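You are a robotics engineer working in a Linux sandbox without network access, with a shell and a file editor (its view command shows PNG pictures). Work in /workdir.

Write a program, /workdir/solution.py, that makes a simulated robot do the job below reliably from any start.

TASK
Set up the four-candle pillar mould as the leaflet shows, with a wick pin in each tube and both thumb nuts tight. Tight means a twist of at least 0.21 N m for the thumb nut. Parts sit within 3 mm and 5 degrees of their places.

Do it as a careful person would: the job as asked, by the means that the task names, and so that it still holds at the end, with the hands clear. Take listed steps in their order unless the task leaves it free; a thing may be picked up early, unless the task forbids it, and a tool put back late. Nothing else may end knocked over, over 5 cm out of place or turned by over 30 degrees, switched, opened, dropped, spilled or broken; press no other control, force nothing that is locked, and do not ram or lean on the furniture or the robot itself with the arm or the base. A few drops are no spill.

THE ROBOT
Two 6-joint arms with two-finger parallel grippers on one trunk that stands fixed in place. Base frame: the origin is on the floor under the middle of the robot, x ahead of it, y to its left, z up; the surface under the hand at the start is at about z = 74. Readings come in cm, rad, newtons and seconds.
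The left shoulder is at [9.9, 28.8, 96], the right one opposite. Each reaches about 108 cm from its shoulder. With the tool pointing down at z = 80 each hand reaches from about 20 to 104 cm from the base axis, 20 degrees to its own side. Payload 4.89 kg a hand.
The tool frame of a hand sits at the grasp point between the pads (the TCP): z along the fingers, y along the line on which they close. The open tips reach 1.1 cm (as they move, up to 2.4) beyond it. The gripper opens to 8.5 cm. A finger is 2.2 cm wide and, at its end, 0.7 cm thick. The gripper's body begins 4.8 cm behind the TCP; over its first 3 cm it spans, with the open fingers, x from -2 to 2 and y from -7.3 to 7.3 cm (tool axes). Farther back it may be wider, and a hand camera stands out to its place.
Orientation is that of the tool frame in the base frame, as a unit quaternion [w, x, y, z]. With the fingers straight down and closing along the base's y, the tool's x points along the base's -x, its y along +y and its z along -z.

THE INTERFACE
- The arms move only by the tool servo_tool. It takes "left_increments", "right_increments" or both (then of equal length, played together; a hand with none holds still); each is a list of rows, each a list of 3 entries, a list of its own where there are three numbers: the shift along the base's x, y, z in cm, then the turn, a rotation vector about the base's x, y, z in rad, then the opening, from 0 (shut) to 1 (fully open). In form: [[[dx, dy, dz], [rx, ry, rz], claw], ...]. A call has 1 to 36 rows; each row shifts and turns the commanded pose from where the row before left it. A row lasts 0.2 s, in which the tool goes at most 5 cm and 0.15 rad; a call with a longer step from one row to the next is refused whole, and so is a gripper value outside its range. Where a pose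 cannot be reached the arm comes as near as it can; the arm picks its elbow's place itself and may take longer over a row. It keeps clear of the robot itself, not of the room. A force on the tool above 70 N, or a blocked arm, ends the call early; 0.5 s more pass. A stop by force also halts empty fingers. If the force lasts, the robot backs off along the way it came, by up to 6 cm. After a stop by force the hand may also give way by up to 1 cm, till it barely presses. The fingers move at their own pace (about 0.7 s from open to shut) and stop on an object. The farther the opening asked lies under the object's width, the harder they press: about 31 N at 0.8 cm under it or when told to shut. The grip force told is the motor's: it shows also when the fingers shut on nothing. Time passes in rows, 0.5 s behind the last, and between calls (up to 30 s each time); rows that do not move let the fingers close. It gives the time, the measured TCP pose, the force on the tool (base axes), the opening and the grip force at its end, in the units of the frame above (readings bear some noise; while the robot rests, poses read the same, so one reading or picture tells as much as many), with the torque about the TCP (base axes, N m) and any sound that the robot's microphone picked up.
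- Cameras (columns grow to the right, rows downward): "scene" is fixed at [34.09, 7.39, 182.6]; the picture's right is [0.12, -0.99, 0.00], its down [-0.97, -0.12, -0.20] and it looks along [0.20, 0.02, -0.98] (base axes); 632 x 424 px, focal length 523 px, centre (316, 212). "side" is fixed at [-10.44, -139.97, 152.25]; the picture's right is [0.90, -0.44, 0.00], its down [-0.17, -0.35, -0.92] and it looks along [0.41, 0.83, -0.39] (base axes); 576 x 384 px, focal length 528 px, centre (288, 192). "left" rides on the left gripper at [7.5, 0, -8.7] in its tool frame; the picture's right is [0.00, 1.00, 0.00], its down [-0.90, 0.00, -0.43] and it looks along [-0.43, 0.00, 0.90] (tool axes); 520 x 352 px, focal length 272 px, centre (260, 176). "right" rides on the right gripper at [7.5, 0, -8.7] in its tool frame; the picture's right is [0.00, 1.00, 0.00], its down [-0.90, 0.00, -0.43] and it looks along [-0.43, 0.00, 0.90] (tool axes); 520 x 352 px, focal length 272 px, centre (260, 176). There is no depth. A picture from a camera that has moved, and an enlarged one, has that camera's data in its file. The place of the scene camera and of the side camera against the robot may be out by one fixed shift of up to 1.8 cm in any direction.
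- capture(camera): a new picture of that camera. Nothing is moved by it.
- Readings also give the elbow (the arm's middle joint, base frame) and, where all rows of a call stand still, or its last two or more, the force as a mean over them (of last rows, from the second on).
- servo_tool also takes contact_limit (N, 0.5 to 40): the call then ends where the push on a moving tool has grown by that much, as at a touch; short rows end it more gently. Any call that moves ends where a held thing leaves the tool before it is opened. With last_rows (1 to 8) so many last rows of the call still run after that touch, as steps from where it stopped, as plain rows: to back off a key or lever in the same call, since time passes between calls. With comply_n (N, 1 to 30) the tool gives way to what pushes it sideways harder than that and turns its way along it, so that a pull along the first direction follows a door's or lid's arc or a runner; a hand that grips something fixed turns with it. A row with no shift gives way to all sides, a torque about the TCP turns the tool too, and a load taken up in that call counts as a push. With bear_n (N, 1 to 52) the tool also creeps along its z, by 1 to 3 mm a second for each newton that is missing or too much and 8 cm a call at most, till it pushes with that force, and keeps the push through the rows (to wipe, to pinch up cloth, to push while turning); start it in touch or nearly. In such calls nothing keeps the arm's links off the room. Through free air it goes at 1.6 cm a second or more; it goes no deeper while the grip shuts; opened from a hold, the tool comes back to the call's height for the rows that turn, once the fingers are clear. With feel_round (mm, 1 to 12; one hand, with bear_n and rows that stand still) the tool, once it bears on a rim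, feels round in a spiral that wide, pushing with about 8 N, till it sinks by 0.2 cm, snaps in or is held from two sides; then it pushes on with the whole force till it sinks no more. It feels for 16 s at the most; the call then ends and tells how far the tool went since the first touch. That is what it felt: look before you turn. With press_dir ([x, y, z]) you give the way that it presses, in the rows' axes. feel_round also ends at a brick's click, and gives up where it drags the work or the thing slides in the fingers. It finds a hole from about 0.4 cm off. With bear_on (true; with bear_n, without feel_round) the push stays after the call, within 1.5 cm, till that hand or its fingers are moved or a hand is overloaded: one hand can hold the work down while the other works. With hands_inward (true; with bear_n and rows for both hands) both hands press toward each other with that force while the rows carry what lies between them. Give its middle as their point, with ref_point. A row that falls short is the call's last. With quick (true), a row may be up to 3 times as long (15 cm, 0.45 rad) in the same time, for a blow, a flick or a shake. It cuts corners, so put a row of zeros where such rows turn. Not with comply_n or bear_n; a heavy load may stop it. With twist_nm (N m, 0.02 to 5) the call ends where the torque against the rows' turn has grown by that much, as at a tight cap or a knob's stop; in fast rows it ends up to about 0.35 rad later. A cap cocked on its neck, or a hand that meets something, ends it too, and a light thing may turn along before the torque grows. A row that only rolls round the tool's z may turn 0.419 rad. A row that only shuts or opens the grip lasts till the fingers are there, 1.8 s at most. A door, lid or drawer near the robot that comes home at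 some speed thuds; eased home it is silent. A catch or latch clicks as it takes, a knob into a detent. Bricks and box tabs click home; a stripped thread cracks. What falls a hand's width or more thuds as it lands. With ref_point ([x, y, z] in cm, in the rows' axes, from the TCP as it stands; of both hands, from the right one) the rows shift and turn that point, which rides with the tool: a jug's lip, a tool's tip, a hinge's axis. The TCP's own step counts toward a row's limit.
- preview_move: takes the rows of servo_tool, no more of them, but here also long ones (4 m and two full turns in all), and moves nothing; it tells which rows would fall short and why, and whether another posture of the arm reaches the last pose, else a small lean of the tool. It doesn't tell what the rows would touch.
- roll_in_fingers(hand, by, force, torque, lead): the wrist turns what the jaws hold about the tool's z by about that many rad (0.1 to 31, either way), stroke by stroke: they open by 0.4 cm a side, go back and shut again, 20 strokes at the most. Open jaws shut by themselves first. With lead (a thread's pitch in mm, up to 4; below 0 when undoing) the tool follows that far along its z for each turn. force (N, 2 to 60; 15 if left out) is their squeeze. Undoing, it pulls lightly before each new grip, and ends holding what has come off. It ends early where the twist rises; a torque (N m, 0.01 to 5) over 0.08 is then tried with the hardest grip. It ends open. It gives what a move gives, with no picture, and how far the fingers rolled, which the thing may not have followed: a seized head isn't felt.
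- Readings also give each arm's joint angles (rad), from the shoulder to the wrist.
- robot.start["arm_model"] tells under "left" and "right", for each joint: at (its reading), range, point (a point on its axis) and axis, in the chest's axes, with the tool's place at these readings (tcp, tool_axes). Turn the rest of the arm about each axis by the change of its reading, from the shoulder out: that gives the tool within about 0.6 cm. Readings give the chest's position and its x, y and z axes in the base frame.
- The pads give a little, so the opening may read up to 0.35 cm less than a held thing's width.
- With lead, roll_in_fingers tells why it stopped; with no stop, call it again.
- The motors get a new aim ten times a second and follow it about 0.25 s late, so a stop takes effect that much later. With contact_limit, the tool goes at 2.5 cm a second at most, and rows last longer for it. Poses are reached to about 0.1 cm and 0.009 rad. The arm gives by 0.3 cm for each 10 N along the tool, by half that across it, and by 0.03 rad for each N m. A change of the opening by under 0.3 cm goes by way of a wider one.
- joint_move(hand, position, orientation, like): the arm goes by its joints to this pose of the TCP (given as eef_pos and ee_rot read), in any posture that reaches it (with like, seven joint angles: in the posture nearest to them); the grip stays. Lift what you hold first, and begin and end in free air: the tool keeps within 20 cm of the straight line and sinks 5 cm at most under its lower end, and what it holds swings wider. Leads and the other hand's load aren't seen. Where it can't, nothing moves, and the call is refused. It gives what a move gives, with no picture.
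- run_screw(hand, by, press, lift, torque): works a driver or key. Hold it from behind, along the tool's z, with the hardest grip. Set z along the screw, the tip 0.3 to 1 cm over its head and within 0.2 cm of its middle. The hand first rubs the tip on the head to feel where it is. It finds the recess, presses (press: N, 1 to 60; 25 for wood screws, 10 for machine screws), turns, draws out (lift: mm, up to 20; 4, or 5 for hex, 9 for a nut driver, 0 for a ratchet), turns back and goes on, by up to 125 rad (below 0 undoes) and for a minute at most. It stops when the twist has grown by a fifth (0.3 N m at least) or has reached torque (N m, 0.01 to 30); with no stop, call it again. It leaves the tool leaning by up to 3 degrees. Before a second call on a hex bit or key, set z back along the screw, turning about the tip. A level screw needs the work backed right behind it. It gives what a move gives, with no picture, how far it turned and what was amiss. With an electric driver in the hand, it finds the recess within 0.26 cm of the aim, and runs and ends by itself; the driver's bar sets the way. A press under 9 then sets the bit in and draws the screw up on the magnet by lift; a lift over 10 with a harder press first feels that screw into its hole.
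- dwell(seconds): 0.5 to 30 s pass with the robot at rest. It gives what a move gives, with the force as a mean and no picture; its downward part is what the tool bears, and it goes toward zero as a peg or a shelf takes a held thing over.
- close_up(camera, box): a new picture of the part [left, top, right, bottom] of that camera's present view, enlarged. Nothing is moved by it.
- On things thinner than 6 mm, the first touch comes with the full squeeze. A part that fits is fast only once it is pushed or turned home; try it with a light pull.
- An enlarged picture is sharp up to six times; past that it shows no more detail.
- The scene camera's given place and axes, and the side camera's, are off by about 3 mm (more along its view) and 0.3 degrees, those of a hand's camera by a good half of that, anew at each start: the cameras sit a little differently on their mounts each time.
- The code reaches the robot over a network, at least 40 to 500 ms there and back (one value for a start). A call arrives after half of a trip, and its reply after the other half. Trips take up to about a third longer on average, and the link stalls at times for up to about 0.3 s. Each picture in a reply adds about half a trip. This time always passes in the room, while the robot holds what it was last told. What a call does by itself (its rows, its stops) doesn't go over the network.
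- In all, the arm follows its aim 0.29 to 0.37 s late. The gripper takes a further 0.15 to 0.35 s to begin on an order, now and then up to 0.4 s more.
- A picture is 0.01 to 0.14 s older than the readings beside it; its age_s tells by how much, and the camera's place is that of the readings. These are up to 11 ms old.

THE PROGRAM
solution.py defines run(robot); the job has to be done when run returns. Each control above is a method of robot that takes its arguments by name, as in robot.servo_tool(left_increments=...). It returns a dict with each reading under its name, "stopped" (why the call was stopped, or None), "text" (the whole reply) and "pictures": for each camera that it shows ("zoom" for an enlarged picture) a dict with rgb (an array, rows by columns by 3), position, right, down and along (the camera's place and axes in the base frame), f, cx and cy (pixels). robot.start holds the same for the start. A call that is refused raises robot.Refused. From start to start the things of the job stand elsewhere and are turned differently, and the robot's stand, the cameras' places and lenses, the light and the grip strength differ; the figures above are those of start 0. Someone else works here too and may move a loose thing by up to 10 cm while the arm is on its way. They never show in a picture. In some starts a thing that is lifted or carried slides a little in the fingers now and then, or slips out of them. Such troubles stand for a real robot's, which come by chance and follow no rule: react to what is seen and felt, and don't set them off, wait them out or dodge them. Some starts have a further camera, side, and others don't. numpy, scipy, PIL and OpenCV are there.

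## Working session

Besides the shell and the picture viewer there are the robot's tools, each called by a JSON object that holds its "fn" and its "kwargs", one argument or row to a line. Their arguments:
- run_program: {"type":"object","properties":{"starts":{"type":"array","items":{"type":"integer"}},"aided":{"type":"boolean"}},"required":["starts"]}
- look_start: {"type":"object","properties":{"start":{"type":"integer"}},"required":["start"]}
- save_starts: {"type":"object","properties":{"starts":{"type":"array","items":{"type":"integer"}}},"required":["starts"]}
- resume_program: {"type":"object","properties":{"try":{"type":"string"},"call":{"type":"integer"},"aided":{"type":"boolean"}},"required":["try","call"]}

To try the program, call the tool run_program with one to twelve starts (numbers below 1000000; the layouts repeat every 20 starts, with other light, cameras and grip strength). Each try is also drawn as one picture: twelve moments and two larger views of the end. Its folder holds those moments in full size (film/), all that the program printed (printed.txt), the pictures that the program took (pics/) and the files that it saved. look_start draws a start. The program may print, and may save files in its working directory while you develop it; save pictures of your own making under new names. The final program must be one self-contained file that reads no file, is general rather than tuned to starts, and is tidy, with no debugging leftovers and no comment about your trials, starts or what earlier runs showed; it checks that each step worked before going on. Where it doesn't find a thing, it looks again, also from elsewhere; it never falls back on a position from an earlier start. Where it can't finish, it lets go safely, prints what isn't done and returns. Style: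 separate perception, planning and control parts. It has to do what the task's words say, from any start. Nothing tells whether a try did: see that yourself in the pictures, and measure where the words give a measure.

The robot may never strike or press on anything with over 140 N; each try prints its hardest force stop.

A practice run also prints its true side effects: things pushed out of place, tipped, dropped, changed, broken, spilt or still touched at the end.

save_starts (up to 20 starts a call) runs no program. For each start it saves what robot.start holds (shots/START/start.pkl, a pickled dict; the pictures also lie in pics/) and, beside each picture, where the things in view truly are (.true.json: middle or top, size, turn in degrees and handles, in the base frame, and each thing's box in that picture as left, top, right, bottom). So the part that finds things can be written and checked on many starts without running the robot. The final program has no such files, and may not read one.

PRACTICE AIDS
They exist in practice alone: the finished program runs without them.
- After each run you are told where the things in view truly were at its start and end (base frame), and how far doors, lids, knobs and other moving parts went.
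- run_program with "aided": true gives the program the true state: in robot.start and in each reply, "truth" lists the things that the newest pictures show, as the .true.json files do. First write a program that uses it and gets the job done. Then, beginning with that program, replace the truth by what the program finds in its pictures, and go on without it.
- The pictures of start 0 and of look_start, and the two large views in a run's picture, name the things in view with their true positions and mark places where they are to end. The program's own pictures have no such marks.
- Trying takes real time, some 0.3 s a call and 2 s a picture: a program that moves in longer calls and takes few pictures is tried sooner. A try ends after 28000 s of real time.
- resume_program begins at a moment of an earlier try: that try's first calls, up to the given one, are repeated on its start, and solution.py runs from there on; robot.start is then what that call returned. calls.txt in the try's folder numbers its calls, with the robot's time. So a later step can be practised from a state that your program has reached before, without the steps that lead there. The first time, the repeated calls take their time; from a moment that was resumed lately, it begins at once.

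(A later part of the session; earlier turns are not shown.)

```bash
cd /workdir && cut -c1-250 runs/019_start26/log.txt | grep -v "     base" | tail -n +22
```

```text
## [106 237.6] Trying again: the seal isn't where it was.
   round [108 237.6] seal [49.6 7.8 74.0] {}
[112 237.6] TAKE seal left [60.3 38.5 75.0] 0.57  ang [0 0] room 2.00 gap 5.2  true [60.3, 38.5, 75.0] tilt 0
     got gap 3.27 N 33.4 held [-0.03 0.00 3.33] [-0.00 -0.00 -1.00]
     IN [126 301.7] -8.1 foot [-8.02 0.07 80.47]
     inspect True [68.0 -14.1 76.6]  true [67.9, -14.1, 76.6] tilt 0
[132 301.7] TAKE seal left [64.7 25.7 75.0] 0.56  ang [0 0] room 2.00 gap 5.2  true [64.7, 25.6, 75.0] tilt 0
     got gap 3.33 N 32.3 held [0.04 -0.00 3.28] [0.00 0.00 -1.00]
     IN [147 356.8] -2.7 foot [-2.66 0.02 80.60]
     inspect True [68.0 -8.7 76.6]  true [68.0, -8.7, 76.6] tilt 0
[153 356.8] TAKE seal left [74.0 20.4 75.0] 0.60  ang [0 0] room 2.00 gap 5.2  true [74.0, 20.3, 75.0] tilt 0
     got gap 3.32 N 32.2 held [-0.02 0.00 3.39] [-0.00 -0.00 -1.00]
     IN [168 410.9] 2.7 foot [2.75 0.07 80.38]
     inspect True [68.0 -3.3 76.6]  true [68.0, -3.3, 76.6] tilt 0
[174 410.9] TAKE seal left [49.6 7.8 75.0] 0.54  ang [0 0] room 2.00 gap 5.2  true [49.6, 7.7, 75.0] tilt 0
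     got gap 3.3 N 32.9 held [0.03 -0.00 3.28] [0.00 0.00 -1.00]
     IN [189 464.4] 8.1 foot [8.07 -0.03 80.59]
     inspect True [68.0 2.1 76.6]  true [68.0, 2.2, 76.6] tilt 0
[196 464.4] TAKE tube right [62.8 -53.0 78.5] 0.78  ang [0 0] room 2.00 gap 5.8  true [62.9, -53.0, 78.5] tilt 0
     got gap 3.91 N 33.0 held [-0.00 -0.00 8.84] [0.00 0.00 -1.00]
     touch [210 518.4] tcp [67.98 -14.05 85.36] goal z 84.94 foot [-8.10 -0.00 76.52] F [0.1, -0.3, 1.5] (0.15, 3)
     IN [210 518.4] -8.1 foot [-8.10 -0.00 76.52]
     inspect True [68.0 -14.1 80.9]  true [68.0, -14.0, 81.0] tilt 0
[216 518.4] TAKE tube right [59.8 -25.5 78.5] 0.90  ang [0 0] room 2.00 gap 5.8  true [59.9, -25.6, 78.5] tilt 0
     got gap 3.94 N 32.9 held [-0.02 -0.00 8.96] [-0.00 0.00 -1.00]
     touch [229 567.6] tcp [68.00 -8.70 85.46] goal z 85.06 foot [-2.67 -0.00 76.50] F [0.6, 0.1, 0.4] (0.15, 3)
     IN [229 567.6] -2.7 foot [-2.67 -0.00 76.50]
     inspect True [68.0 -8.7 80.9]  true [68.0, -8.6, 81.0] tilt 0
[235 567.6] TAKE tube right [57.0 -4.4 78.5] 0.89  ang [0 0] room 2.00 gap 5.8  true [57.1, -4.5, 78.5] tilt 0
     got gap 4.0 N 33.0 held [0.04 0.00 8.90] [-0.00 -0.00 -1.00]
     touch [249 617.6] tcp [68.04 -3.31 85.41] goal z 85.00 foot [2.71 -0.09 76.51] F [0.3, 0.5, -0.6] (0.15, 3)
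     IN [249 617.6] 2.7 foot [2.71 -0.09 76.51]
     inspect True [68.0 -3.3 80.9]  true [68.0, -3.4, 81.0] tilt 0
[255 617.6] TAKE tube right [68.4 -30.1 78.5] 0.90  ang [0 0] room 2.00 gap 5.8  true [68.5, -30.2, 78.5] tilt 0
     got gap 3.94 N 32.5 held [-0.10 0.00 8.89] [0.00 -0.00 -1.00]
     hold [262 617.6] mid [-0.08 0.00 4.39] axis [0.004 -0.000] 0.21  true mid [-0.18 0.08 4.92] tilt 0
     touch [268 664.2] tcp [67.88 2.14 86.64] goal z 85.79 foot [8.07 0.06 77.75] F [0.0, 0.5, -0.4] (0.15, 3)
     hold [272 664.2] mid [-0.06 0.01 4.39] axis [0.003 -0.000] 0.21  true mid [-0.18 0.04 4.92] tilt 1
     touch [277 687.6] tcp [67.92 2.19 85.94] goal z 85.79 foot [8.05 0.06 77.05] F [0.7, 0.6, 1.2] (0.15, 3)
     touch [278 690.1] tcp [67.92 2.20 85.94] goal z 84.99 foot [8.03 0.06 77.05] F [0.3, -0.2, 1.0] (0.12, 12)
     hold [282 690.1] mid [-0.05 0.00 4.39] axis [0.002 -0.000] 0.21  true mid [-0.21 0.06 4.96] tilt 0
     touch [288 713.6] tcp [68.04 2.22 86.66] goal z 85.79 foot [8.13 -0.09 77.77] F [-0.6, 0.2, -0.6] (0.15, 3)
     hold [292 713.6] mid [-0.06 0.01 4.39] axis [0.003 -0.000] 0.21  true mid [-0.17 0.06 4.94] tilt 1
     touch [297 735.9] tcp [67.94 2.14 86.61] goal z 85.79 foot [8.04 0.04 77.72] F [0.5, 0.8, -1.3] (0.15, 3)
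## [298 738.0] Trying again: the tube won't go home.
     touch [305 760.3] tcp [52.93 -2.10 83.43] goal z 82.10 foot [3.83 14.92 74.54] F [0.6, -0.4, -0.8] (0.15, 3)
     release ang [0 -0] slant 0 low 74.53
     SETDOWN [309 760.3] [53.0 -2.1 79.0]  true [53.1, -2.1, 78.5] tilt 0
[311 760.3] TAKE tube right [53.0 -2.1 78.5] 0.88  ang [0 0] room 2.00 gap 5.8  true [53.1, -2.1, 78.5] tilt 0
     got gap 3.92 N 32.9 held [-0.13 -0.00 8.97] [0.00 0.00 -1.00]
     touch [325 806.3] tcp [68.04 2.37 86.11] goal z 85.87 foot [8.12 -0.03 77.14] F [0.3, -0.6, -1.5] (0.15, 3)
     IN [326 809.8] 8.1 foot [8.13 -0.08 76.49]
     inspect True [68.0 2.1 80.9]  true [68.0, 2.1, 81.0] tilt 0
[332 809.8] TAKE pouring trough right [81.8 -9.0 75.1] 0.98  ang [-76 0] room 2.00 gap 7.2  true [81.8, -9.1, 75.1] tilt 0
     got gap 5.39 N 33.0 held [0.00 0.00 2.76] [0.00 -0.00 -1.00]
     touch [346 853.9] tcp [67.98 -5.87 91.56] goal z 91.11 foot [0.08 0.01 88.80] F [-0.7, -0.4, -2.0] (0.15, 3)
   [347 t=862.8] servo_tool stopped in row 2 (right hand): it sank and bears again, or is held fro ['the right tool went since the first touch: [-0.02, -0.11, 0.01]']
     feel_round [347 862.8] foot [-0.07 -0.01 85.05] F [0.4, 1.6, -2.1]
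     IN [347 862.8] 0.0 foot [-0.07 -0.01 85.05]
     inspect True [68.0 -6.0 86.1]  true [68.0, -6.0, 86.1] tilt 0
[353 862.8] TAKE spacer sleeve right [50.4 -20.6 75.0] 0.42  ang [0 0] room 2.00 gap 3.7  true [50.4, -20.6, 75.0] tilt 0
     got gap 1.85 N 32.8 held [-0.01 0.00 2.91] [0.00 -0.00 -1.00]
     touch [365 906.9] tcp [68.05 -18.75 90.09] goal z 89.53 foot [-12.82 -0.03 87.18] F [-0.6, 0.2, -0.5] (0.3, 3)
   [366 t=913.4] servo_tool stopped in row 2 (right hand): it sank and bears again, or is held fro ['the right tool went since the first touch: [-0.1, -0.07, 0.01]']
     feel_round [366 913.4] foot [-12.87 0.03 85.91] F [1.0, 1.4, 1.1]
     IN [366 913.4] -12.8 foot [-12.87 0.03 85.91]
     inspect True [68.0 -18.8 86.9]  true [68.0, -18.8, 86.9] tilt 0
[372 913.4] TAKE spacer sleeve right [56.0 8.0 75.0] 0.50  ang [0 0] room 2.00 gap 3.7  true [56.0, 8.0, 75.0] tilt 0
     got gap 1.88 N 33.1 held [-0.01 0.00 3.00] [-0.00 -0.00 -1.00]
     touch [386 960.9] tcp [68.00 6.86 90.18] goal z 89.62 foot [12.80 -0.02 87.18] F [0.4, -0.8, 0.0] (0.3, 3)
   [387 t=966.7] servo_tool stopped in row 2 (right hand): it sank and bears again, or is held fro ['the right tool went since the first touch: [-0.06, -0.12, 0.01]']
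     feel_round [387 966.7] foot [12.69 -0.04 85.90] F [0.1, 0.7, -0.1]
     IN [387 966.7] 12.8 foot [12.69 -0.04 85.90]
     inspect True [68.0 6.8 86.9]  true [68.0, 6.7, 86.9] tilt 0
[393 966.7] TAKE thumb nut right [78.1 -35.9 74.8] 0.97  ang [0 0] room 2.00 gap 4.8  true [54.9, -13.1, 74.8] tilt 0
     got gap 2.93 N 32.9 held [0.02 0.00 2.80] [0.01 -0.00 -1.00]
     touch [405 1010.4] tcp [67.99 -18.76 91.51] goal z 91.15 foot [-12.80 -0.01 88.71] F [0.2, 0.0, -0.8] (0.15, 3)
     spin [406 1016.2] foot [-12.84 -0.03 88.52] F [2.1, 1.5, 0.8]
     touch [407 1018.1] tcp [68.00 -18.85 91.32] goal z 91.82 foot [-12.85 -0.04 88.52] F [-0.1, -0.7, -0.3] (0.1, 3)
     IN [407 1018.1] -12.8 foot [-12.85 -0.04 88.52]
   [408 t=1082.3] roll_in_fingers None ['fingers rolled: 16.406', 'strokes: 6']
   [409 t=1122.8] roll_in_fingers None ['fingers rolled: 8.587', 'strokes: 4']
     ROLL [409 1122.8] (25, 0.1) (np.float64(24.993), False) [68.01 -18.86 90.85]
[412 1122.8] TAKE thumb nut right [54.9 -13.1 74.8] 0.97  ang [0 0] room 2.00 gap 4.8  true [54.9, -13.1, 74.8] tilt 0
     got gap 2.89 N 33.1 held [0.02 0.00 2.78] [0.00 -0.00 -1.00]
     touch [424 1159.6] tcp [68.00 6.96 91.70] goal z 91.13 foot [12.88 -0.05 88.92] F [1.0, -1.6, -0.5] (0.15, 3)
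   [425 t=1166.3] servo_tool stopped in row 2 (right hand): it sank and bears again, or is held fro ['the right tool went since the first touch: [0.04, -0.14, -0.28]']
     feel_round [425 1166.3] foot [12.77 -0.05 88.62] F [-0.9, 1.0, 0.0]
     spin [426 1172.0] foot [12.74 -0.06 88.53] F [-0.3, -1.0, 4.8]
     touch [427 1173.9] tcp [68.02 6.75 91.31] goal z 91.81 foot [12.74 -0.06 88.53] F [-0.3, -0.2, -0.7] (0.1, 3)
     IN [427 1173.9] 12.8 foot [12.74 -0.06 88.53]
   [428 t=1239.0] roll_in_fingers None ['fingers rolled: 16.232', 'strokes: 6']
   [429 t=1280.5] roll_in_fingers None ['fingers rolled: 8.762', 'strokes: 4']
     ROLL [429 1280.5] (25, 0.1) (np.float64(24.994), False) [68.00 6.74 90.81]
   [439 t=1349.6] roll_in_fingers the twist at the wrist rose to the torque asked for ['fingers rolled: 10.455', 'strokes: 6', 'stopped: the twist at the wrist rose to the torque asked for']
     ROLL [439 1349.6] (30, 0.1) (np.float64(10.455), True) [68.00 6.78 90.63]
   [440 t=1361.5] roll_in_fingers None ['fingers rolled: -2.496', 'strokes: 2']
     ROLL [440 1361.5] (-2.5, 0.33) (np.float64(2.496), False) [67.98 6.80 90.67]
   [451 t=1431.8] roll_in_fingers the twist at the wrist rose to the torque asked for ['fingers rolled: 10.437', 'strokes: 6', 'stopped: the twist at the wrist rose to the torque asked for']
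     ROLL [451 1431.8] (30, 0.33) (np.float64(10.437), True) [67.97 -18.79 90.58]
   [458 t=1460.7] roll_in_fingers the twist at the wrist rose to the torque asked for ['fingers rolled: 1.344', 'strokes: 3', 'stopped: the twist at the wrist rose to the torque asked for']
     ROLL [458 1460.7] (30, 0.33) (np.float64(1.344), True) [67.99 6.83 90.76]
   [465 t=1543.8] roll_in_fingers the twist at the wrist rose to the torque asked for ['fingers rolled: 6.597', 'strokes: 9', 'stopped: the twist at the wrist rose to the torque asked for']
     ROLL [465 1543.8] (30, 0.33) (np.float64(6.597), True) [68.01 -18.80 90.89]
   [472 t=1569.1] roll_in_fingers the twist at the wrist rose to the torque asked for ['fingers rolled: 0.0', 'strokes: 2', 'stopped: the twist at the wrist rose to the torque asked for']
     ROLL [472 1569.1] (30, 0.33) (np.float64(0.0), True) [68.07 6.80 90.82]
     inspect True [68.0 -18.8 88.7]  true [68.0, 6.8, 88.7] tilt 0
     inspect True [67.9 6.8 88.7]  true [68.0, 6.8, 88.7] tilt 0
     inspect True [68.0 -6.0 86.1]  true [68.0, -6.0, 86.1] tilt 0
END [480 1584.9] real 4945
```

```bash
cd /workdir && cut -c1-330 runs/019_start24/log.txt | grep -v "     base" | grep -v "got gap" | head -120
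```

```text
[22 None] survey [73.09 -6.03 74.00] [4, 4, 4, 1, 2, 2] ['[-0.087 -0.011 -0.073 0.003 0.004 0.000]', '[-0.032 -0.031 -0.034 0.003 0.003 -0.000]']
[24 None] TAKE wick pin left [63.0 16.0 80.6] 0.94  ang [0 0] room 2.00 gap 2.1  true [62.9, 16.0, 80.6] tilt 0
   [29 t=65.6] servo_tool stopped in row 8 (left hand): the held thing left the tool; the comman []
## [30 67.3] Trying again: the wick pin slipped out of the fingers.
[34 67.3] TAKE wick pin left [68.2 12.8 80.6] 0.92  ang [0 0] room 2.00 gap 2.1  true [68.1, 12.8, 80.6] tilt 0
   [44 t=100.8] servo_tool stopped in row 35 (left hand): the held thing left the tool; the comma []
## [45 102.5] Trying again: the wick pin slipped out of the fingers.
[51 102.5] TAKE wick pin right [63.1 16.1 80.6] 0.96  ang [0 0] room 2.00 gap 2.1  true [62.9, 16.0, 80.6] tilt 0
     touch [66 151.7] tcp [73.09 -14.15 87.52] goal z 87.23 foot [-8.22 -0.04 74.69] F [1.1, 0.2, 0.3] (0.15, 3)
     IN [66 151.7] -8.1 foot [-8.22 -0.04 74.69]
     inspect True [73.1 -14.1 81.3]  true [73.0, -14.1, 81.3] tilt 0
[72 151.7] TAKE wick pin right [54.9 15.1 80.6] 0.94  ang [0 0] room 2.00 gap 2.1  true [54.8, 15.1, 80.6] tilt 0
     touch [88 198.2] tcp [73.06 2.14 87.53] goal z 87.21 foot [8.21 -0.03 74.72] F [-1.2, 0.7, 0.7] (0.15, 3)
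     IN [88 198.2] 8.1 foot [8.21 -0.03 74.72]
     inspect True [73.1 2.1 81.3]  true [73.0, 2.0, 81.3] tilt 0
[95 198.2] TAKE wick pin left [66.0 25.8 80.6] 0.98  ang [0 0] room 2.00 gap 2.1  true [65.9, 25.8, 80.6] tilt 0
     touch [111 250.1] tcp [72.94 -8.74 87.41] goal z 87.17 foot [-2.76 0.01 74.64] F [0.1, -0.1, -0.6] (0.15, 3)
     IN [111 250.1] -2.7 foot [-2.76 0.01 74.64]
     inspect True [73.1 -8.7 81.3]  true [73.0, -8.7, 81.3] tilt 0
[117 250.1] TAKE seal left [61.7 8.2 75.0] 0.76  ang [0 0] room 2.00 gap 5.2  true [61.6, 8.2, 75.0] tilt 0
     IN [133 300.8] -2.7 foot [-2.77 0.05 80.50]
     inspect True [73.1 -8.8 76.6]  true [73.0, -8.8, 76.6] tilt 0
[139 300.8] TAKE seal left [77.0 18.5 75.0] 0.92  ang [0 0] room 2.00 gap 5.2  true [76.9, 18.6, 75.0] tilt 0
     IN [155 354.5] -8.1 foot [-7.99 0.11 80.46]
     inspect True [73.1 -14.2 76.6]  true [73.0, -14.1, 76.6] tilt 0
[161 354.5] TAKE seal left [71.3 33.4 75.0] 0.71  ang [0 0] room 2.00 gap 5.2  true [71.3, 33.5, 75.0] tilt 0
     IN [177 408.7] 2.7 foot [2.68 0.04 80.55]
     inspect True [73.1 -3.3 76.6]  true [73.0, -3.3, 76.6] tilt 0
[183 408.7] TAKE seal left [58.7 39.1 75.0] 0.85  ang [0 0] room 2.00 gap 5.2  true [58.6, 39.1, 75.0] tilt 0
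## [189 437.5] Trying again: the fingers missed the seal.
   round [192 437.5] seal [58.8 39.2 74.0] {}
[196 437.5] TAKE seal left [63.8 37.9 75.0] 0.84  ang [0 0] room 2.00 gap 5.2  true [63.7, 37.9, 75.0] tilt 0
     IN [211 493.2] 8.1 foot [8.09 -0.11 80.27]
     inspect True [73.1 2.1 76.6]  true [73.1, 2.0, 76.6] tilt 0
[218 493.2] TAKE tube right [62.5 -31.8 78.5] 0.89  ang [0 0] room 2.00 gap 5.8  true [62.4, -31.8, 78.5] tilt 0
     touch [235 549.6] tcp [73.11 -14.17 85.93] goal z 85.68 foot [-8.02 0.06 77.15] F [-0.6, 0.2, 0.0] (0.15, 3)
     touch [244 571.7] tcp [73.08 -14.21 85.96] goal z 85.68 foot [-8.11 0.06 77.18] F [0.0, 0.2, -0.6] (0.15, 3)
     touch [255 596.5] tcp [73.18 -14.11 85.96] goal z 85.68 foot [-7.99 -0.02 77.18] F [0.7, -0.5, -0.9] (0.15, 3)
     touch [263 617.3] tcp [72.94 -14.23 86.05] goal z 85.68 foot [-8.15 0.15 77.27] F [0.2, 0.0, -1.2] (0.15, 3)
## [264 619.5] Trying again: the tube won't go home.
     touch [271 641.1] tcp [72.10 -30.00 82.78] goal z 81.98 foot [-23.99 0.95 74.00] F [-0.2, 0.1, 0.1] (0.15, 3)
     release ang [-0 0] slant 0 low 73.99
     SETDOWN [275 641.1] [72.2 -30.0 78.5]  true [72.2, -30.1, 78.5] tilt 0
[277 641.1] TAKE tube right [72.2 -30.1 78.5] 0.93  ang [0 0] room 2.00 gap 5.8  true [72.2, -30.1, 78.5] tilt 0
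     touch [292 687.7] tcp [73.02 -14.08 85.27] goal z 84.86 foot [-8.07 0.09 76.51] F [0.0, 0.7, 1.2] (0.15, 3)
     IN [292 687.7] -8.1 foot [-8.07 0.09 76.51]
     inspect True [73.1 -14.2 80.9]  true [73.0, -14.2, 81.0] tilt 0
[298 687.7] TAKE tube right [58.5 -53.0 78.5] 0.90  ang [0 0] room 2.00 gap 5.8  true [58.5, -53.0, 78.5] tilt 0
     touch [313 736.5] tcp [73.11 -8.54 86.31] goal z 85.92 foot [-2.57 0.01 77.29] F [-0.9, 0.5, -1.4] (0.15, 3)
     touch [324 761.8] tcp [73.09 -8.54 86.23] goal z 85.92 foot [-2.58 0.00 77.21] F [-0.1, -0.1, -1.3] (0.15, 3)
     touch [333 784.3] tcp [73.16 -8.58 86.28] goal z 85.92 foot [-2.59 -0.06 77.26] F [0.4, -0.2, 0.2] (0.15, 3)
     touch [343 808.0] tcp [73.00 -8.84 86.26] goal z 85.92 foot [-2.87 0.09 77.24] F [-0.3, -0.5, -0.6] (0.15, 3)
## [344 810.2] Trying again: the tube won't go home.
     touch [351 832.8] tcp [72.33 -29.96 83.07] goal z 82.22 foot [-23.98 0.86 74.05] F [0.0, 0.0, 1.0] (0.15, 3)
     release ang [-0 -0] slant 0 low 74.04
     SETDOWN [355 832.8] [72.2 -30.0 78.6]  true [72.3, -30.0, 78.5] tilt 0
[357 832.8] TAKE tube right [72.3 -30.0 78.5] 0.89  ang [0 0] room 2.00 gap 5.8  true [72.3, -30.0, 78.5] tilt 0
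     touch [370 875.9] tcp [73.16 -8.76 85.36] goal z 84.96 foot [-2.70 -0.01 76.50] F [-0.3, -0.4, 1.2] (0.15, 3)
     IN [370 875.9] -2.7 foot [-2.70 -0.01 76.50]
     inspect True [73.1 -8.7 80.9]  true [73.1, -8.8, 81.0] tilt 0
[376 875.9] TAKE tube right [83.6 -40.9 78.5] 0.94  ang [0 0] room 2.00 gap 5.8  true [83.6, -40.9, 78.5] tilt 0
     hold [383 875.9] mid [-0.02 0.02 4.56] axis [0.026 0.000] 0.45  true mid [0.11 -0.11 4.50] tilt 1
     touch [393 928.1] tcp [73.08 -3.52 85.48] goal z 85.05 foot [2.70 0.00 76.53] F [0.2, -0.1, -0.6] (0.15, 3)
     IN [393 928.1] 2.7 foot [2.70 0.00 76.53]
     inspect True [73.1 -3.3 80.9]  true [73.1, -3.4, 81.0] tilt 0
[399 928.1] TAKE tube right [88.3 -25.1 78.5] 0.91  ang [0 0] room 2.00 gap 5.8  true [88.2, -25.1, 78.5] tilt 0
   [406 t=957.9] servo_tool stopped in row 11 (right hand): the held thing left the tool; the comm ['heard: thud']
## [407 959.6] Trying again: the tube slipped out of the fingers.
   round [409 959.6] tube [83.9 -6.7 74.0] {}
     stray [415 959.6] ('[82.36 -21.67 76.00]', '[-0.21 -0.98 0.00]', '0.95', ' true [82.3, -21.7, 76.0] tilt 90')
   round [415 959.6] tube [82.4 -21.7 76.0] {'closer': True}
     stray [421 959.6] ('[82.32 -21.67 76.12]', '[-0.24 -0.97 -0.03]', '0.93', ' true [82.3, -21.7, 76.0] tilt 90')
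[423 1011.5] TAKE tube right [82.3 -21.7 76.1] 0.93 stray ang [76 -30] room 1.86 gap 6.4  true [82.3, -21.7, 76.0] tilt 90
   [432 t=1042.4] servo_tool None ['right hand out of reach, approached as far as the arm can: row 23 (row 23: joint 3 at its end (1 is at the shoulder); short by 0.4 cm and 0.105 rad)']
## [432 1042.4] Trying again: the right arm fell short.
   [433 t=1043.7] servo_tool None ['right hand out of reach, approached as far as the arm can: row 2 (row 2: joint 3 at its end (1 is at the shoulder); short by 1.1 cm and 0.0 rad)']
## [433 1043.7] Trying again: the right arm fell short.
   [434 t=1044.8] servo_tool None ['right hand out of reach, approached as far as the arm can: row 1 (row 1: joint 3 at its end (1 is at the shoulder); short by 0.7 cm and 0.0 rad)']
## [434 1044.8] Trying again: the right arm fell short.
     touch [440 1064.4] tcp [84.13 -29.11 82.21] goal z 81.44 foot [-22.11 -11.12 74.02] F [0.0, 0.9, 0.6] (0.15, 3)
     release ang [-90 60] slant 2 low 73.95
     SETDOWN [444 1064.4] [84.1 -28.0 78.5]  true [84.2, -27.9, 78.5] tilt 0
[446 1064.4] TAKE tube right [84.3 -27.9 78.5] 0.88  ang [0 0] room 2.00 gap 5.8  true [84.2, -27.9, 78.5] tilt 0
     touch [462 1113.2] tcp [73.07 2.23 86.37] goal z 85.81 foot [8.26 0.01 77.46] F [-1.4, -1.0, -0.9] (0.15, 3)
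     hold [466 1113.2] mid [-0.06 0.00 4.50] axis [0.022 -0.000] 0.48  true mid [-0.00 -0.03 4.44] tilt 0
     touch [473 1139.1] tcp [73.14 2.14 85.41] goal z 85.01 foot [8.08 -0.00 76.50] F [-1.2, -0.6, -0.3] (0.15, 3)
     IN [473 1139.1] 8.1 foot [8.08 -0.00 76.50]
     inspect True [73.1 2.1 80.9]  true [73.1, 2.1, 81.0] tilt 0
   [478 t=1150.6] servo_tool None ['right hand out of reach, approached as far as the arm can: row 13 (row 13: joint 3 at its end (1 is at the shoulder); short by 0.6 cm and 0.052 rad)']
## [478 1150.6] Trying again: the right arm fell short.
   [479 t=1151.6] servo_tool None ['right hand out of reach, approached as far as the arm can: row 1 (row 1: joint 3 at its end (1 is at the shoulder); short by 0.4 cm and 0.017 rad)']
## [479 1151.6] Trying again: the right arm fell short.
   [480 t=1152.6] servo_tool None ['right hand out of reach, approached as far as the arm can: row 1 (row 1: joint 3 at its end (1 is at the shoulder); short by 0.3 cm and 0.017 rad)']
## [480 1152.6] Trying again: the right arm fell short.
   [481 t=1153.6] servo_tool None ['right hand out of reach, approached as far as the arm can: row 1 (row 1: joint 3 at its end (1 is at the shoulder); short by 0.5 cm and 0.035 rad)']
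## [481 1153.6] Trying again: the right arm fell short.
   [482 t=1154.7] servo_tool None ['right hand out of reach, approached as far as the arm can: row 1 (row 1: joint 3 at its end (1 is at the shoulder); short by 0.6 cm and 0.035 rad)']
## [482 1154.7] Trying again: the right arm fell short.
   [483 t=1155.7] servo_tool None ['right hand out of reach, approached as far as the arm can: row 1 (row 1: joint 3 at its end (1 is at the shoulder); short by 0.5 cm and 0.017 rad)']
## [483 1155.7] Trying again: the right arm fell short.
   [484 t=1156.7] servo_tool None ['right hand out of reach, approached as far as the arm can: row 1 (row 1: joint 3 at its end (1 is at the shoulder); short by 0.5 cm and 0.017 rad)']
## [484 1156.7] Trying again: the right arm fell short.
   [485 t=1157.7] servo_tool None ['right hand out of reach, approached as far as the arm can: row 1 (row 1: joint 3 at its end (1 is at the shoulder); short by 0.6 cm and 0.017 rad)']
## [485 1157.7] Trying again: the right arm fell short.
   [486 t=1158.8] servo_tool None ['right hand out of reach, approached as far as the arm can: row 1 (row 1: joint 3 at its end (1 is at the shoulder); short by 0.4 cm and 0.017 rad)']
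## [486 1158.8] Trying again: the right arm fell short.
   [487 t=1159.8] servo_tool None ['right hand out of reach, approached as far as the arm can: row 1 (row 1: joint 3 at its end (1 is at the shoulder); short by 0.4 cm and 0.017 rad)']
## [487 1159.8] Trying again: the right arm fell short.
   [488 t=1160.8] servo_tool None ['right hand out of reach, approached as far as the arm can: row 1 (row 1: joint 3 at its end (1 is at the shoulder); short by 0.5 cm and 0.017 rad)']
## [488 1160.8] Trying again: the right arm fell short.
   [489 t=1161.8] servo_tool None ['right hand out of reach, approached as far as the arm can: row 1 (row 1: joint 3 at its end (1 is at the shoulder); short by 0.5 cm and 0.017 rad)']
## [489 1161.8] Trying again: the right arm fell short.
   [490 t=1162.9] servo_tool None ['right hand out of reach, approached as far as the arm can: row 1 (row 1: joint 3 at its end (1 is at the shoulder); short by 0.6 cm and 0.017 rad)']
## [490 1162.9] Trying again: the right arm fell short.
   [491 t=1163.9] servo_tool None ['right hand out of reach, approached as far as the arm can: row 1 (row 1: joint 3 at its end (1 is at the shoulder); short by 0.6 cm and 0.017 rad)']
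## [491 1163.9] Trying again: the right arm fell short.
   [492 t=1164.9] servo_tool None ['right hand out of reach, approached as far as the arm can: row 1 (row 1: joint 3 at its end (1 is at the shoulder); short by 0.5 cm and 0.017 rad)']
## [492 1164.9] Trying again: the right arm fell short.
## [492 1164.9] Stopping: too many steps went wrong. Not done: 1 x pouring trough, 2 x spacer sleeve, 2 x thumb nut, tightening the thumb nuts.
END [493 1169.7] real 2204
```

```bash
cd /workdir/dev; wc -l src/*.py; cat src/a_*.py
```

```text
  312 src/a_model.py
  644 src/b_percept.py
  329 src/c_plan.py
  153 src/d_control.py
  425 src/e_job.py
 1863 total
"""Sets up the four-candle pillar mould in the order of its leaflet.

Wick pins, seals, tubes, pouring trough, spacer sleeves, thumb nuts. Lengths are in cm and
angles in rad, in the robot's base frame. The file has four parts: the shapes of the kit and
of the gripper, perception, planning, and control.
"""
from contextlib import suppress
from dataclasses import dataclass, field, replace
from functools import cached_property
from itertools import chain, product

import cv2
import numpy as np
from scipy import ndimage
from scipy.spatial import cKDTree
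from scipy.spatial.transform import Rotation

# =============================================================================================
# Shapes
# =============================================================================================

UP = np.array([0.0, 0.0, 1.0])
POINTING_DOWN = Rotation.from_quat([0, 1, 0, 0])


def unit(v):
    return v / np.linalg.norm(v, axis=-1, keepdims=True)


def flat_distance(a, b):
    return float(np.hypot(a[0] - b[0], a[1] - b[1]))


def wrapped(angle):
    return (angle + np.pi) % (2 * np.pi) - np.pi


def rotation_between(a, b):
    normal = np.cross(a, b)
    return normal / max(np.linalg.norm(normal), 1e-9) * np.arccos(np.clip(a @ b, -1, 1))


def spokes(count):
    angles = np.linspace(0, 2 * np.pi, count, endpoint=False)
    return np.c_[np.cos(angles), np.sin(angles), np.zeros(count)]


def box_corners(low, high):
    return np.array([[x, y, z] for x in (low[0], high[0]) for y in (low[1], high[1])
                     for z in (low[2], high[2])])


@dataclass(eq=False)
class Pose:
    """A place and three axes (columns).

    For the TCP, yaw 0 has the camera on the robot's side, and a tilt above 0 raises the camera.
    """
    position: np.ndarray
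    axes: np.ndarray = field(default_factory=lambda: np.eye(3))

    @classmethod
    def of_tool(cls, position, yaw=0.0, tilt=0.0, roll=0.0):
        rotation = Rotation.from_euler("ZYX", [yaw, tilt, roll]) * POINTING_DOWN
        return cls(np.array(position, float), rotation.as_matrix())

    @property
    def tool_angles(self):
        return (Rotation.from_matrix(self.axes) * POINTING_DOWN.inv()).as_euler("ZYX")

    @property
    def axis(self):
        return self.axes[:, 2]

    @property
    def heading(self):
        return float(np.arctan2(self.axes[1, 0], self.axes[0, 0]))

    def world(self, local):
        return self.position + np.asarray(local, float) @ self.axes.T

    def local(self, world):
        return (np.asarray(world, float) - self.position) @ self.axes

    def shifted(self, shift):
        return replace(self, position=self.position + shift)

    def drawn_back(self, distance):
        return self.shifted(-distance * self.axis)

    def at_height(self, z):
        return self.shifted((z - self.position[2]) * UP)

    def turned(self, turn, about):
        matrix = Rotation.from_rotvec(turn).as_matrix()
        return replace(self, position=about + matrix @ (self.position - about), axes=matrix @ self.axes)

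    def relative_to(self, frame):
        return replace(self, position=frame.local(self.position), axes=frame.axes.T @ self.axes)

    def carried_by(self, frame):
        return replace(self, position=frame.world(self.position), axes=frame.axes @ self.axes)


# ---- the kit --------------------------------------------------------------------------------

TABLE = 74.0
BASE_TOP = TABLE + 1.6
STUD_TOP = TABLE + 15.05
PIN_TOP = TABLE + 13.9
SOCKETS = (-8.1, -2.7, 2.7, 8.1)
STUDS = (-12.8, 12.8)
TROUGH_FLOOR, TROUGH_WALLS, TROUGH_HOLE, EAR_HOLE = 0.9, 21.8, 1.6, 0.46


@dataclass(frozen=True, eq=False)
class Kind:
    """One kind of part, in a frame at the middle of its underside, with z up."""
    name: str
    colour: str
    frusta: tuple = ()        # lower radius, upper radius, lower height, upper height, x
    plate: tuple = ()         # length, width, height
    walls: tuple = ()         # length, width, height
    reversible: bool = False  # both ends are alike
    rings: tuple = ()         # sharp circles seen from above: radius, height, +1 if brighter inside
    under_rings: tuple = ()   # those seen when it is upside down
    channel: int = 0          # the colour channel in which the rings stand out
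    least_score: float = 0.0  # the share of the rings that shows when it stands on the table
    width: float = 0.0        # where the fingers hold it when it stands
    tips: float = 0.0         # height of the finger tips then
    stretches: tuple = ()     # where they can hold it when it has fallen: from, to, width
    lean: float = 0.1         # from how far aslant it still settles on its end
    places: tuple = ()        # where it goes, along the base
    entry: float = 0.0        # height of its underside when it first meets what it goes onto
    seat: float = 0.0         # height of its underside when it is home

    @cached_property
    def hulls(self):
        """The corner points of each convex piece."""
        return ([box_corners((-x / 2, -y / 2, 0), (x / 2, y / 2, z))
                 for x, y, z in filter(None, (self.plate, self.walls))]
                + [np.vstack([r0 * spokes(24) + [x, 0, z0], r1 * spokes(24) + [x, 0, z1]])
                   for r0, r1, z0, z1, x in self.frusta])

    @cached_property
    def surface(self):
        def steps(low, high):
            return np.linspace(low, high, int((high - low) / 0.7) + 2)

        def face(x, y, z):
            return np.stack(np.meshgrid(steps(-x / 2, x / 2), steps(-y / 2, y / 2), z), -1)[:, :, 0]

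        points = [np.interp(z, (z0, z1), (r0, r1)) * spokes(12) + [x, 0, z]
                  for r0, r1, z0, z1, x in self.frusta for z in steps(z0, z1)]
        if self.plate:
            points += list(face(*self.plate))
        if self.walls:
            top = face(*self.walls)
            points += [top[0], top[-1], top[:, 0], top[:, -1]]
        return np.vstack(points)

    @cached_property
    def height(self):
        return float(self.surface[:, 2].max())

    @cached_property
    def radius(self):
        return float(self.surface[:, 0].max())


BASE = Kind("base", "bright", plate=(29.6, 8.6, BASE_TOP - TABLE),
            frusta=tuple((0.4, 0.4, BASE_TOP - TABLE, STUD_TOP - TABLE, x) for x in STUDS))
PIN = Kind("wick pin", "bright", frusta=((1.1, 1.1, 0, 0.8, 0), (0.15, 0.15, 0.8, 13.2, 0)),
           rings=((1.1, 0.8, 1),), channel=0, least_score=0.75,
           width=0.3, tips=10.4, stretches=((3.5, 5.5, 0.3), (10.2, 12.2, 0.3)), lean=0.3,
           places=SOCKETS, entry=BASE_TOP, seat=BASE_TOP - 0.9)
SEAL = Kind("seal", "red",
            frusta=((2.2, 2.2, 0, 0.8, 0), (1.68, 1.68, 0.8, 1.6, 0), (1.68, 1.46, 1.6, 2.0, 0)),
            rings=((1.46, 2.0, 1), (0.91, 2.0, -1)), under_rings=((2.2, 0, 1), (0.5, 0, -1)),
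            channel=0, least_score=0.35,
            width=3.35, tips=0.95, stretches=((0, 0.8, 4.4),), lean=0.8,
            places=SOCKETS, entry=PIN_TOP, seat=BASE_TOP)
TUBE = Kind("tube", "blue", frusta=((2.0, 2.0, 0, 9.0, 0),), reversible=True,
            rings=((1.99, 9.0, 1), (1.70, 9.0, -1)), channel=2, least_score=0.35,
            width=4.0, tips=6.6, stretches=((3.8, 5.8, 4.0), (6.4, 8.4, 4.0)), lean=0.22,
            places=SOCKETS, entry=BASE_TOP + 2.0, seat=BASE_TOP + 0.8)
TROUGH = Kind("pouring trough", "bright", plate=(28.6, 5.4, TROUGH_FLOOR), walls=(TROUGH_WALLS, 5.4, 2.2),
              least_score=0.45, width=5.4, tips=0.6, places=(0.0,), entry=STUD_TOP, seat=TABLE + 11.02)
SPACER = Kind("spacer sleeve", "dark", frusta=((0.95, 0.95, 0, 2.0, 0),), reversible=True,
              rings=((0.95, 2.0, -1), (0.44, 1.9, -1)), channel=1, least_score=0.3,
              width=1.9, tips=0.6, stretches=((0, 2.0, 1.9),), lean=0.45,
              places=STUDS, entry=STUD_TOP, seat=TROUGH.seat + TROUGH_FLOOR)
NUT = Kind("thumb nut", "yellow", frusta=((0.9, 0.9, 0, 0.5, 0), (1.5, 1.5, 0.5, 1.6, 0)),
           rings=((1.43, 1.6, 1), (0.43, 1.6, -1)), under_rings=((0.9, 0, 1), (0.43, 0, -1)),
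           channel=0, least_score=0.6,
           width=3.0, tips=0.4, stretches=((0.5, 1.6, 3.0),), lean=0.45,
           places=STUDS, entry=STUD_TOP, seat=SPACER.seat + 2.0)
ROUND_KINDS = (PIN, SEAL, TUBE, SPACER, NUT)
LEAFLET_ORDER = (PIN, SEAL, TUBE, TROUGH, SPACER, NUT)


@dataclass(eq=False)
class Part(Pose):
    """A part at some pose, with a score for how well a picture bears that out.

    A stray is one that was found by its outline in several views, as it lay after a fall.
    """
    kind: Kind = None
    score: float = 0.0
    stray: bool = False

    @classmethod
    def level(cls, kind, x, y, heading=0.0, z=TABLE, score=0.0):
        return cls(np.array([x, y, z]), Rotation.from_rotvec(heading * UP).as_matrix(), kind, score)

    @property
    def slant(self):
        return float(np.arccos(np.clip(self.axis[2], -1, 1)))

    @property
    def stands_on_table(self):
        return self.slant < 0.01 and self.position[2] < TABLE + 0.01

    @property
    def middle(self):
        return self.at(self.kind.height / 2)

    @property
    def waist(self):
        """The middle of the widest piece."""
        _, _, low, high, _ = max(self.kind.frusta)
        return self.at((low + high) / 2)

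    @property
    def lowest(self):
        return float(np.vstack(self.hulls())[:, 2].min())

    def at(self, height):
        return self.position + height * self.axis

    def flipped(self):
        return self.turned(np.pi * self.axes[:, 0], self.middle)

    def reversed(self):
        """The part the other way up, with its widest piece where it was."""
        return self.turned(np.pi * self.axes[:, 0], self.waist)

    def aimed(self, axis, about):
        """The part, turned the short way till it points along this axis."""
        return self.turned(rotation_between(self.axis, axis), about)

    def hulls(self):
        return [self.world(hull) for hull in self.kind.hulls]

    def surface(self):
        return self.world(self.kind.surface)


def seated(kind, place, base):
    """A part as it sits when it is home on this base."""
    return Part(base.world([place, 0, kind.seat - TABLE]), base.axes, kind)


def hulls_of(parts):
    return [hull for part in parts for hull in part.hulls()]


# ---- the gripper ----------------------------------------------------------------------------

CAMERA_AT = np.array([7.52, 0.03, -8.73])
CAMERA_AXES = np.array([[0.0, 1.0, 0.0], [-0.9027, 0.0, -0.4302], [-0.4302, 0.0, 0.9027]]).T
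FULL_GAP = 8.5
PALM = 4.8
BODY_BOXES = np.array([[[-2.0, -4.3, -10.5], [2.0, 4.3, -PALM]],     # the body
                       [[-4.5, -4.5, -30.0], [4.5, 4.5, -10.3]],     # the wrist
                       [[3.5, -1.4, -13.0], [10.0, 1.4, -8.6]],      # the camera
                       [[-5.6, -1.6, -12.6], [-3.0, 1.6, -8.6]]])    # the box opposite to it
BODY_CORNERS = np.vstack([box_corners(*box) for box in BODY_BOXES])


def tip_reach(gap):
    """How far the finger tips stand beyond the TCP at this opening."""
    return float(np.interp(gap, (0, 2.1, 3.4, 4.7, 6.0, 7.3, 8.5),
                           (2.4, 2.39, 2.3, 2.14, 1.88, 1.53, 1.08)))


def tip_height(pose, gap):
    """The height of the finger tips' lowest corner."""
    return float(pose.world([[x, 0, tip_reach(gap)] for x in (-1.1, 1.1)])[:, 2].min())


def tip_points(pose, gap):
    """Points just within the ends of both fingers."""
    return pose.world([[x, side * (gap / 2 + 0.35), tip_reach(gap) - 0.1]
                       for x in (-0.9, 0, 0.9) for side in (-1, 1)])


def finger_boxes(gap):
    """Both fingers with their links, as boxes (low corner, high corner) in the tool frame."""
    tip, pad = tip_reach(gap), gap / 2
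    link = max(6.7, pad + 3.05)
    one = np.array([[[-1.1, pad, tip - 3.8], [1.1, pad + 0.72, tip]],
                    [[-1.1, pad, tip - 4.0], [1.1, pad + 1.3, tip - 0.55]],
                    [[-1.95, pad, tip - 5.6], [1.95, pad + 1.8, tip - 3.8]],
                    [[-1.5, pad, tip - 5.6], [1.5, pad + 3.5, tip - 4.2]],
                    [[-1.95, pad, tip - 7.2], [1.95, (pad + 3.5 + link) / 2, tip - 5.6]],
                    [[-1.95, 1.0, -9.0], [1.95, link, tip - 7.2]]])
    return np.concatenate([one, np.sort(one * [1, -1, 1], axis=1)])


def gripper_boxes(gap):
    return np.concatenate([finger_boxes(gap), BODY_BOXES])
```

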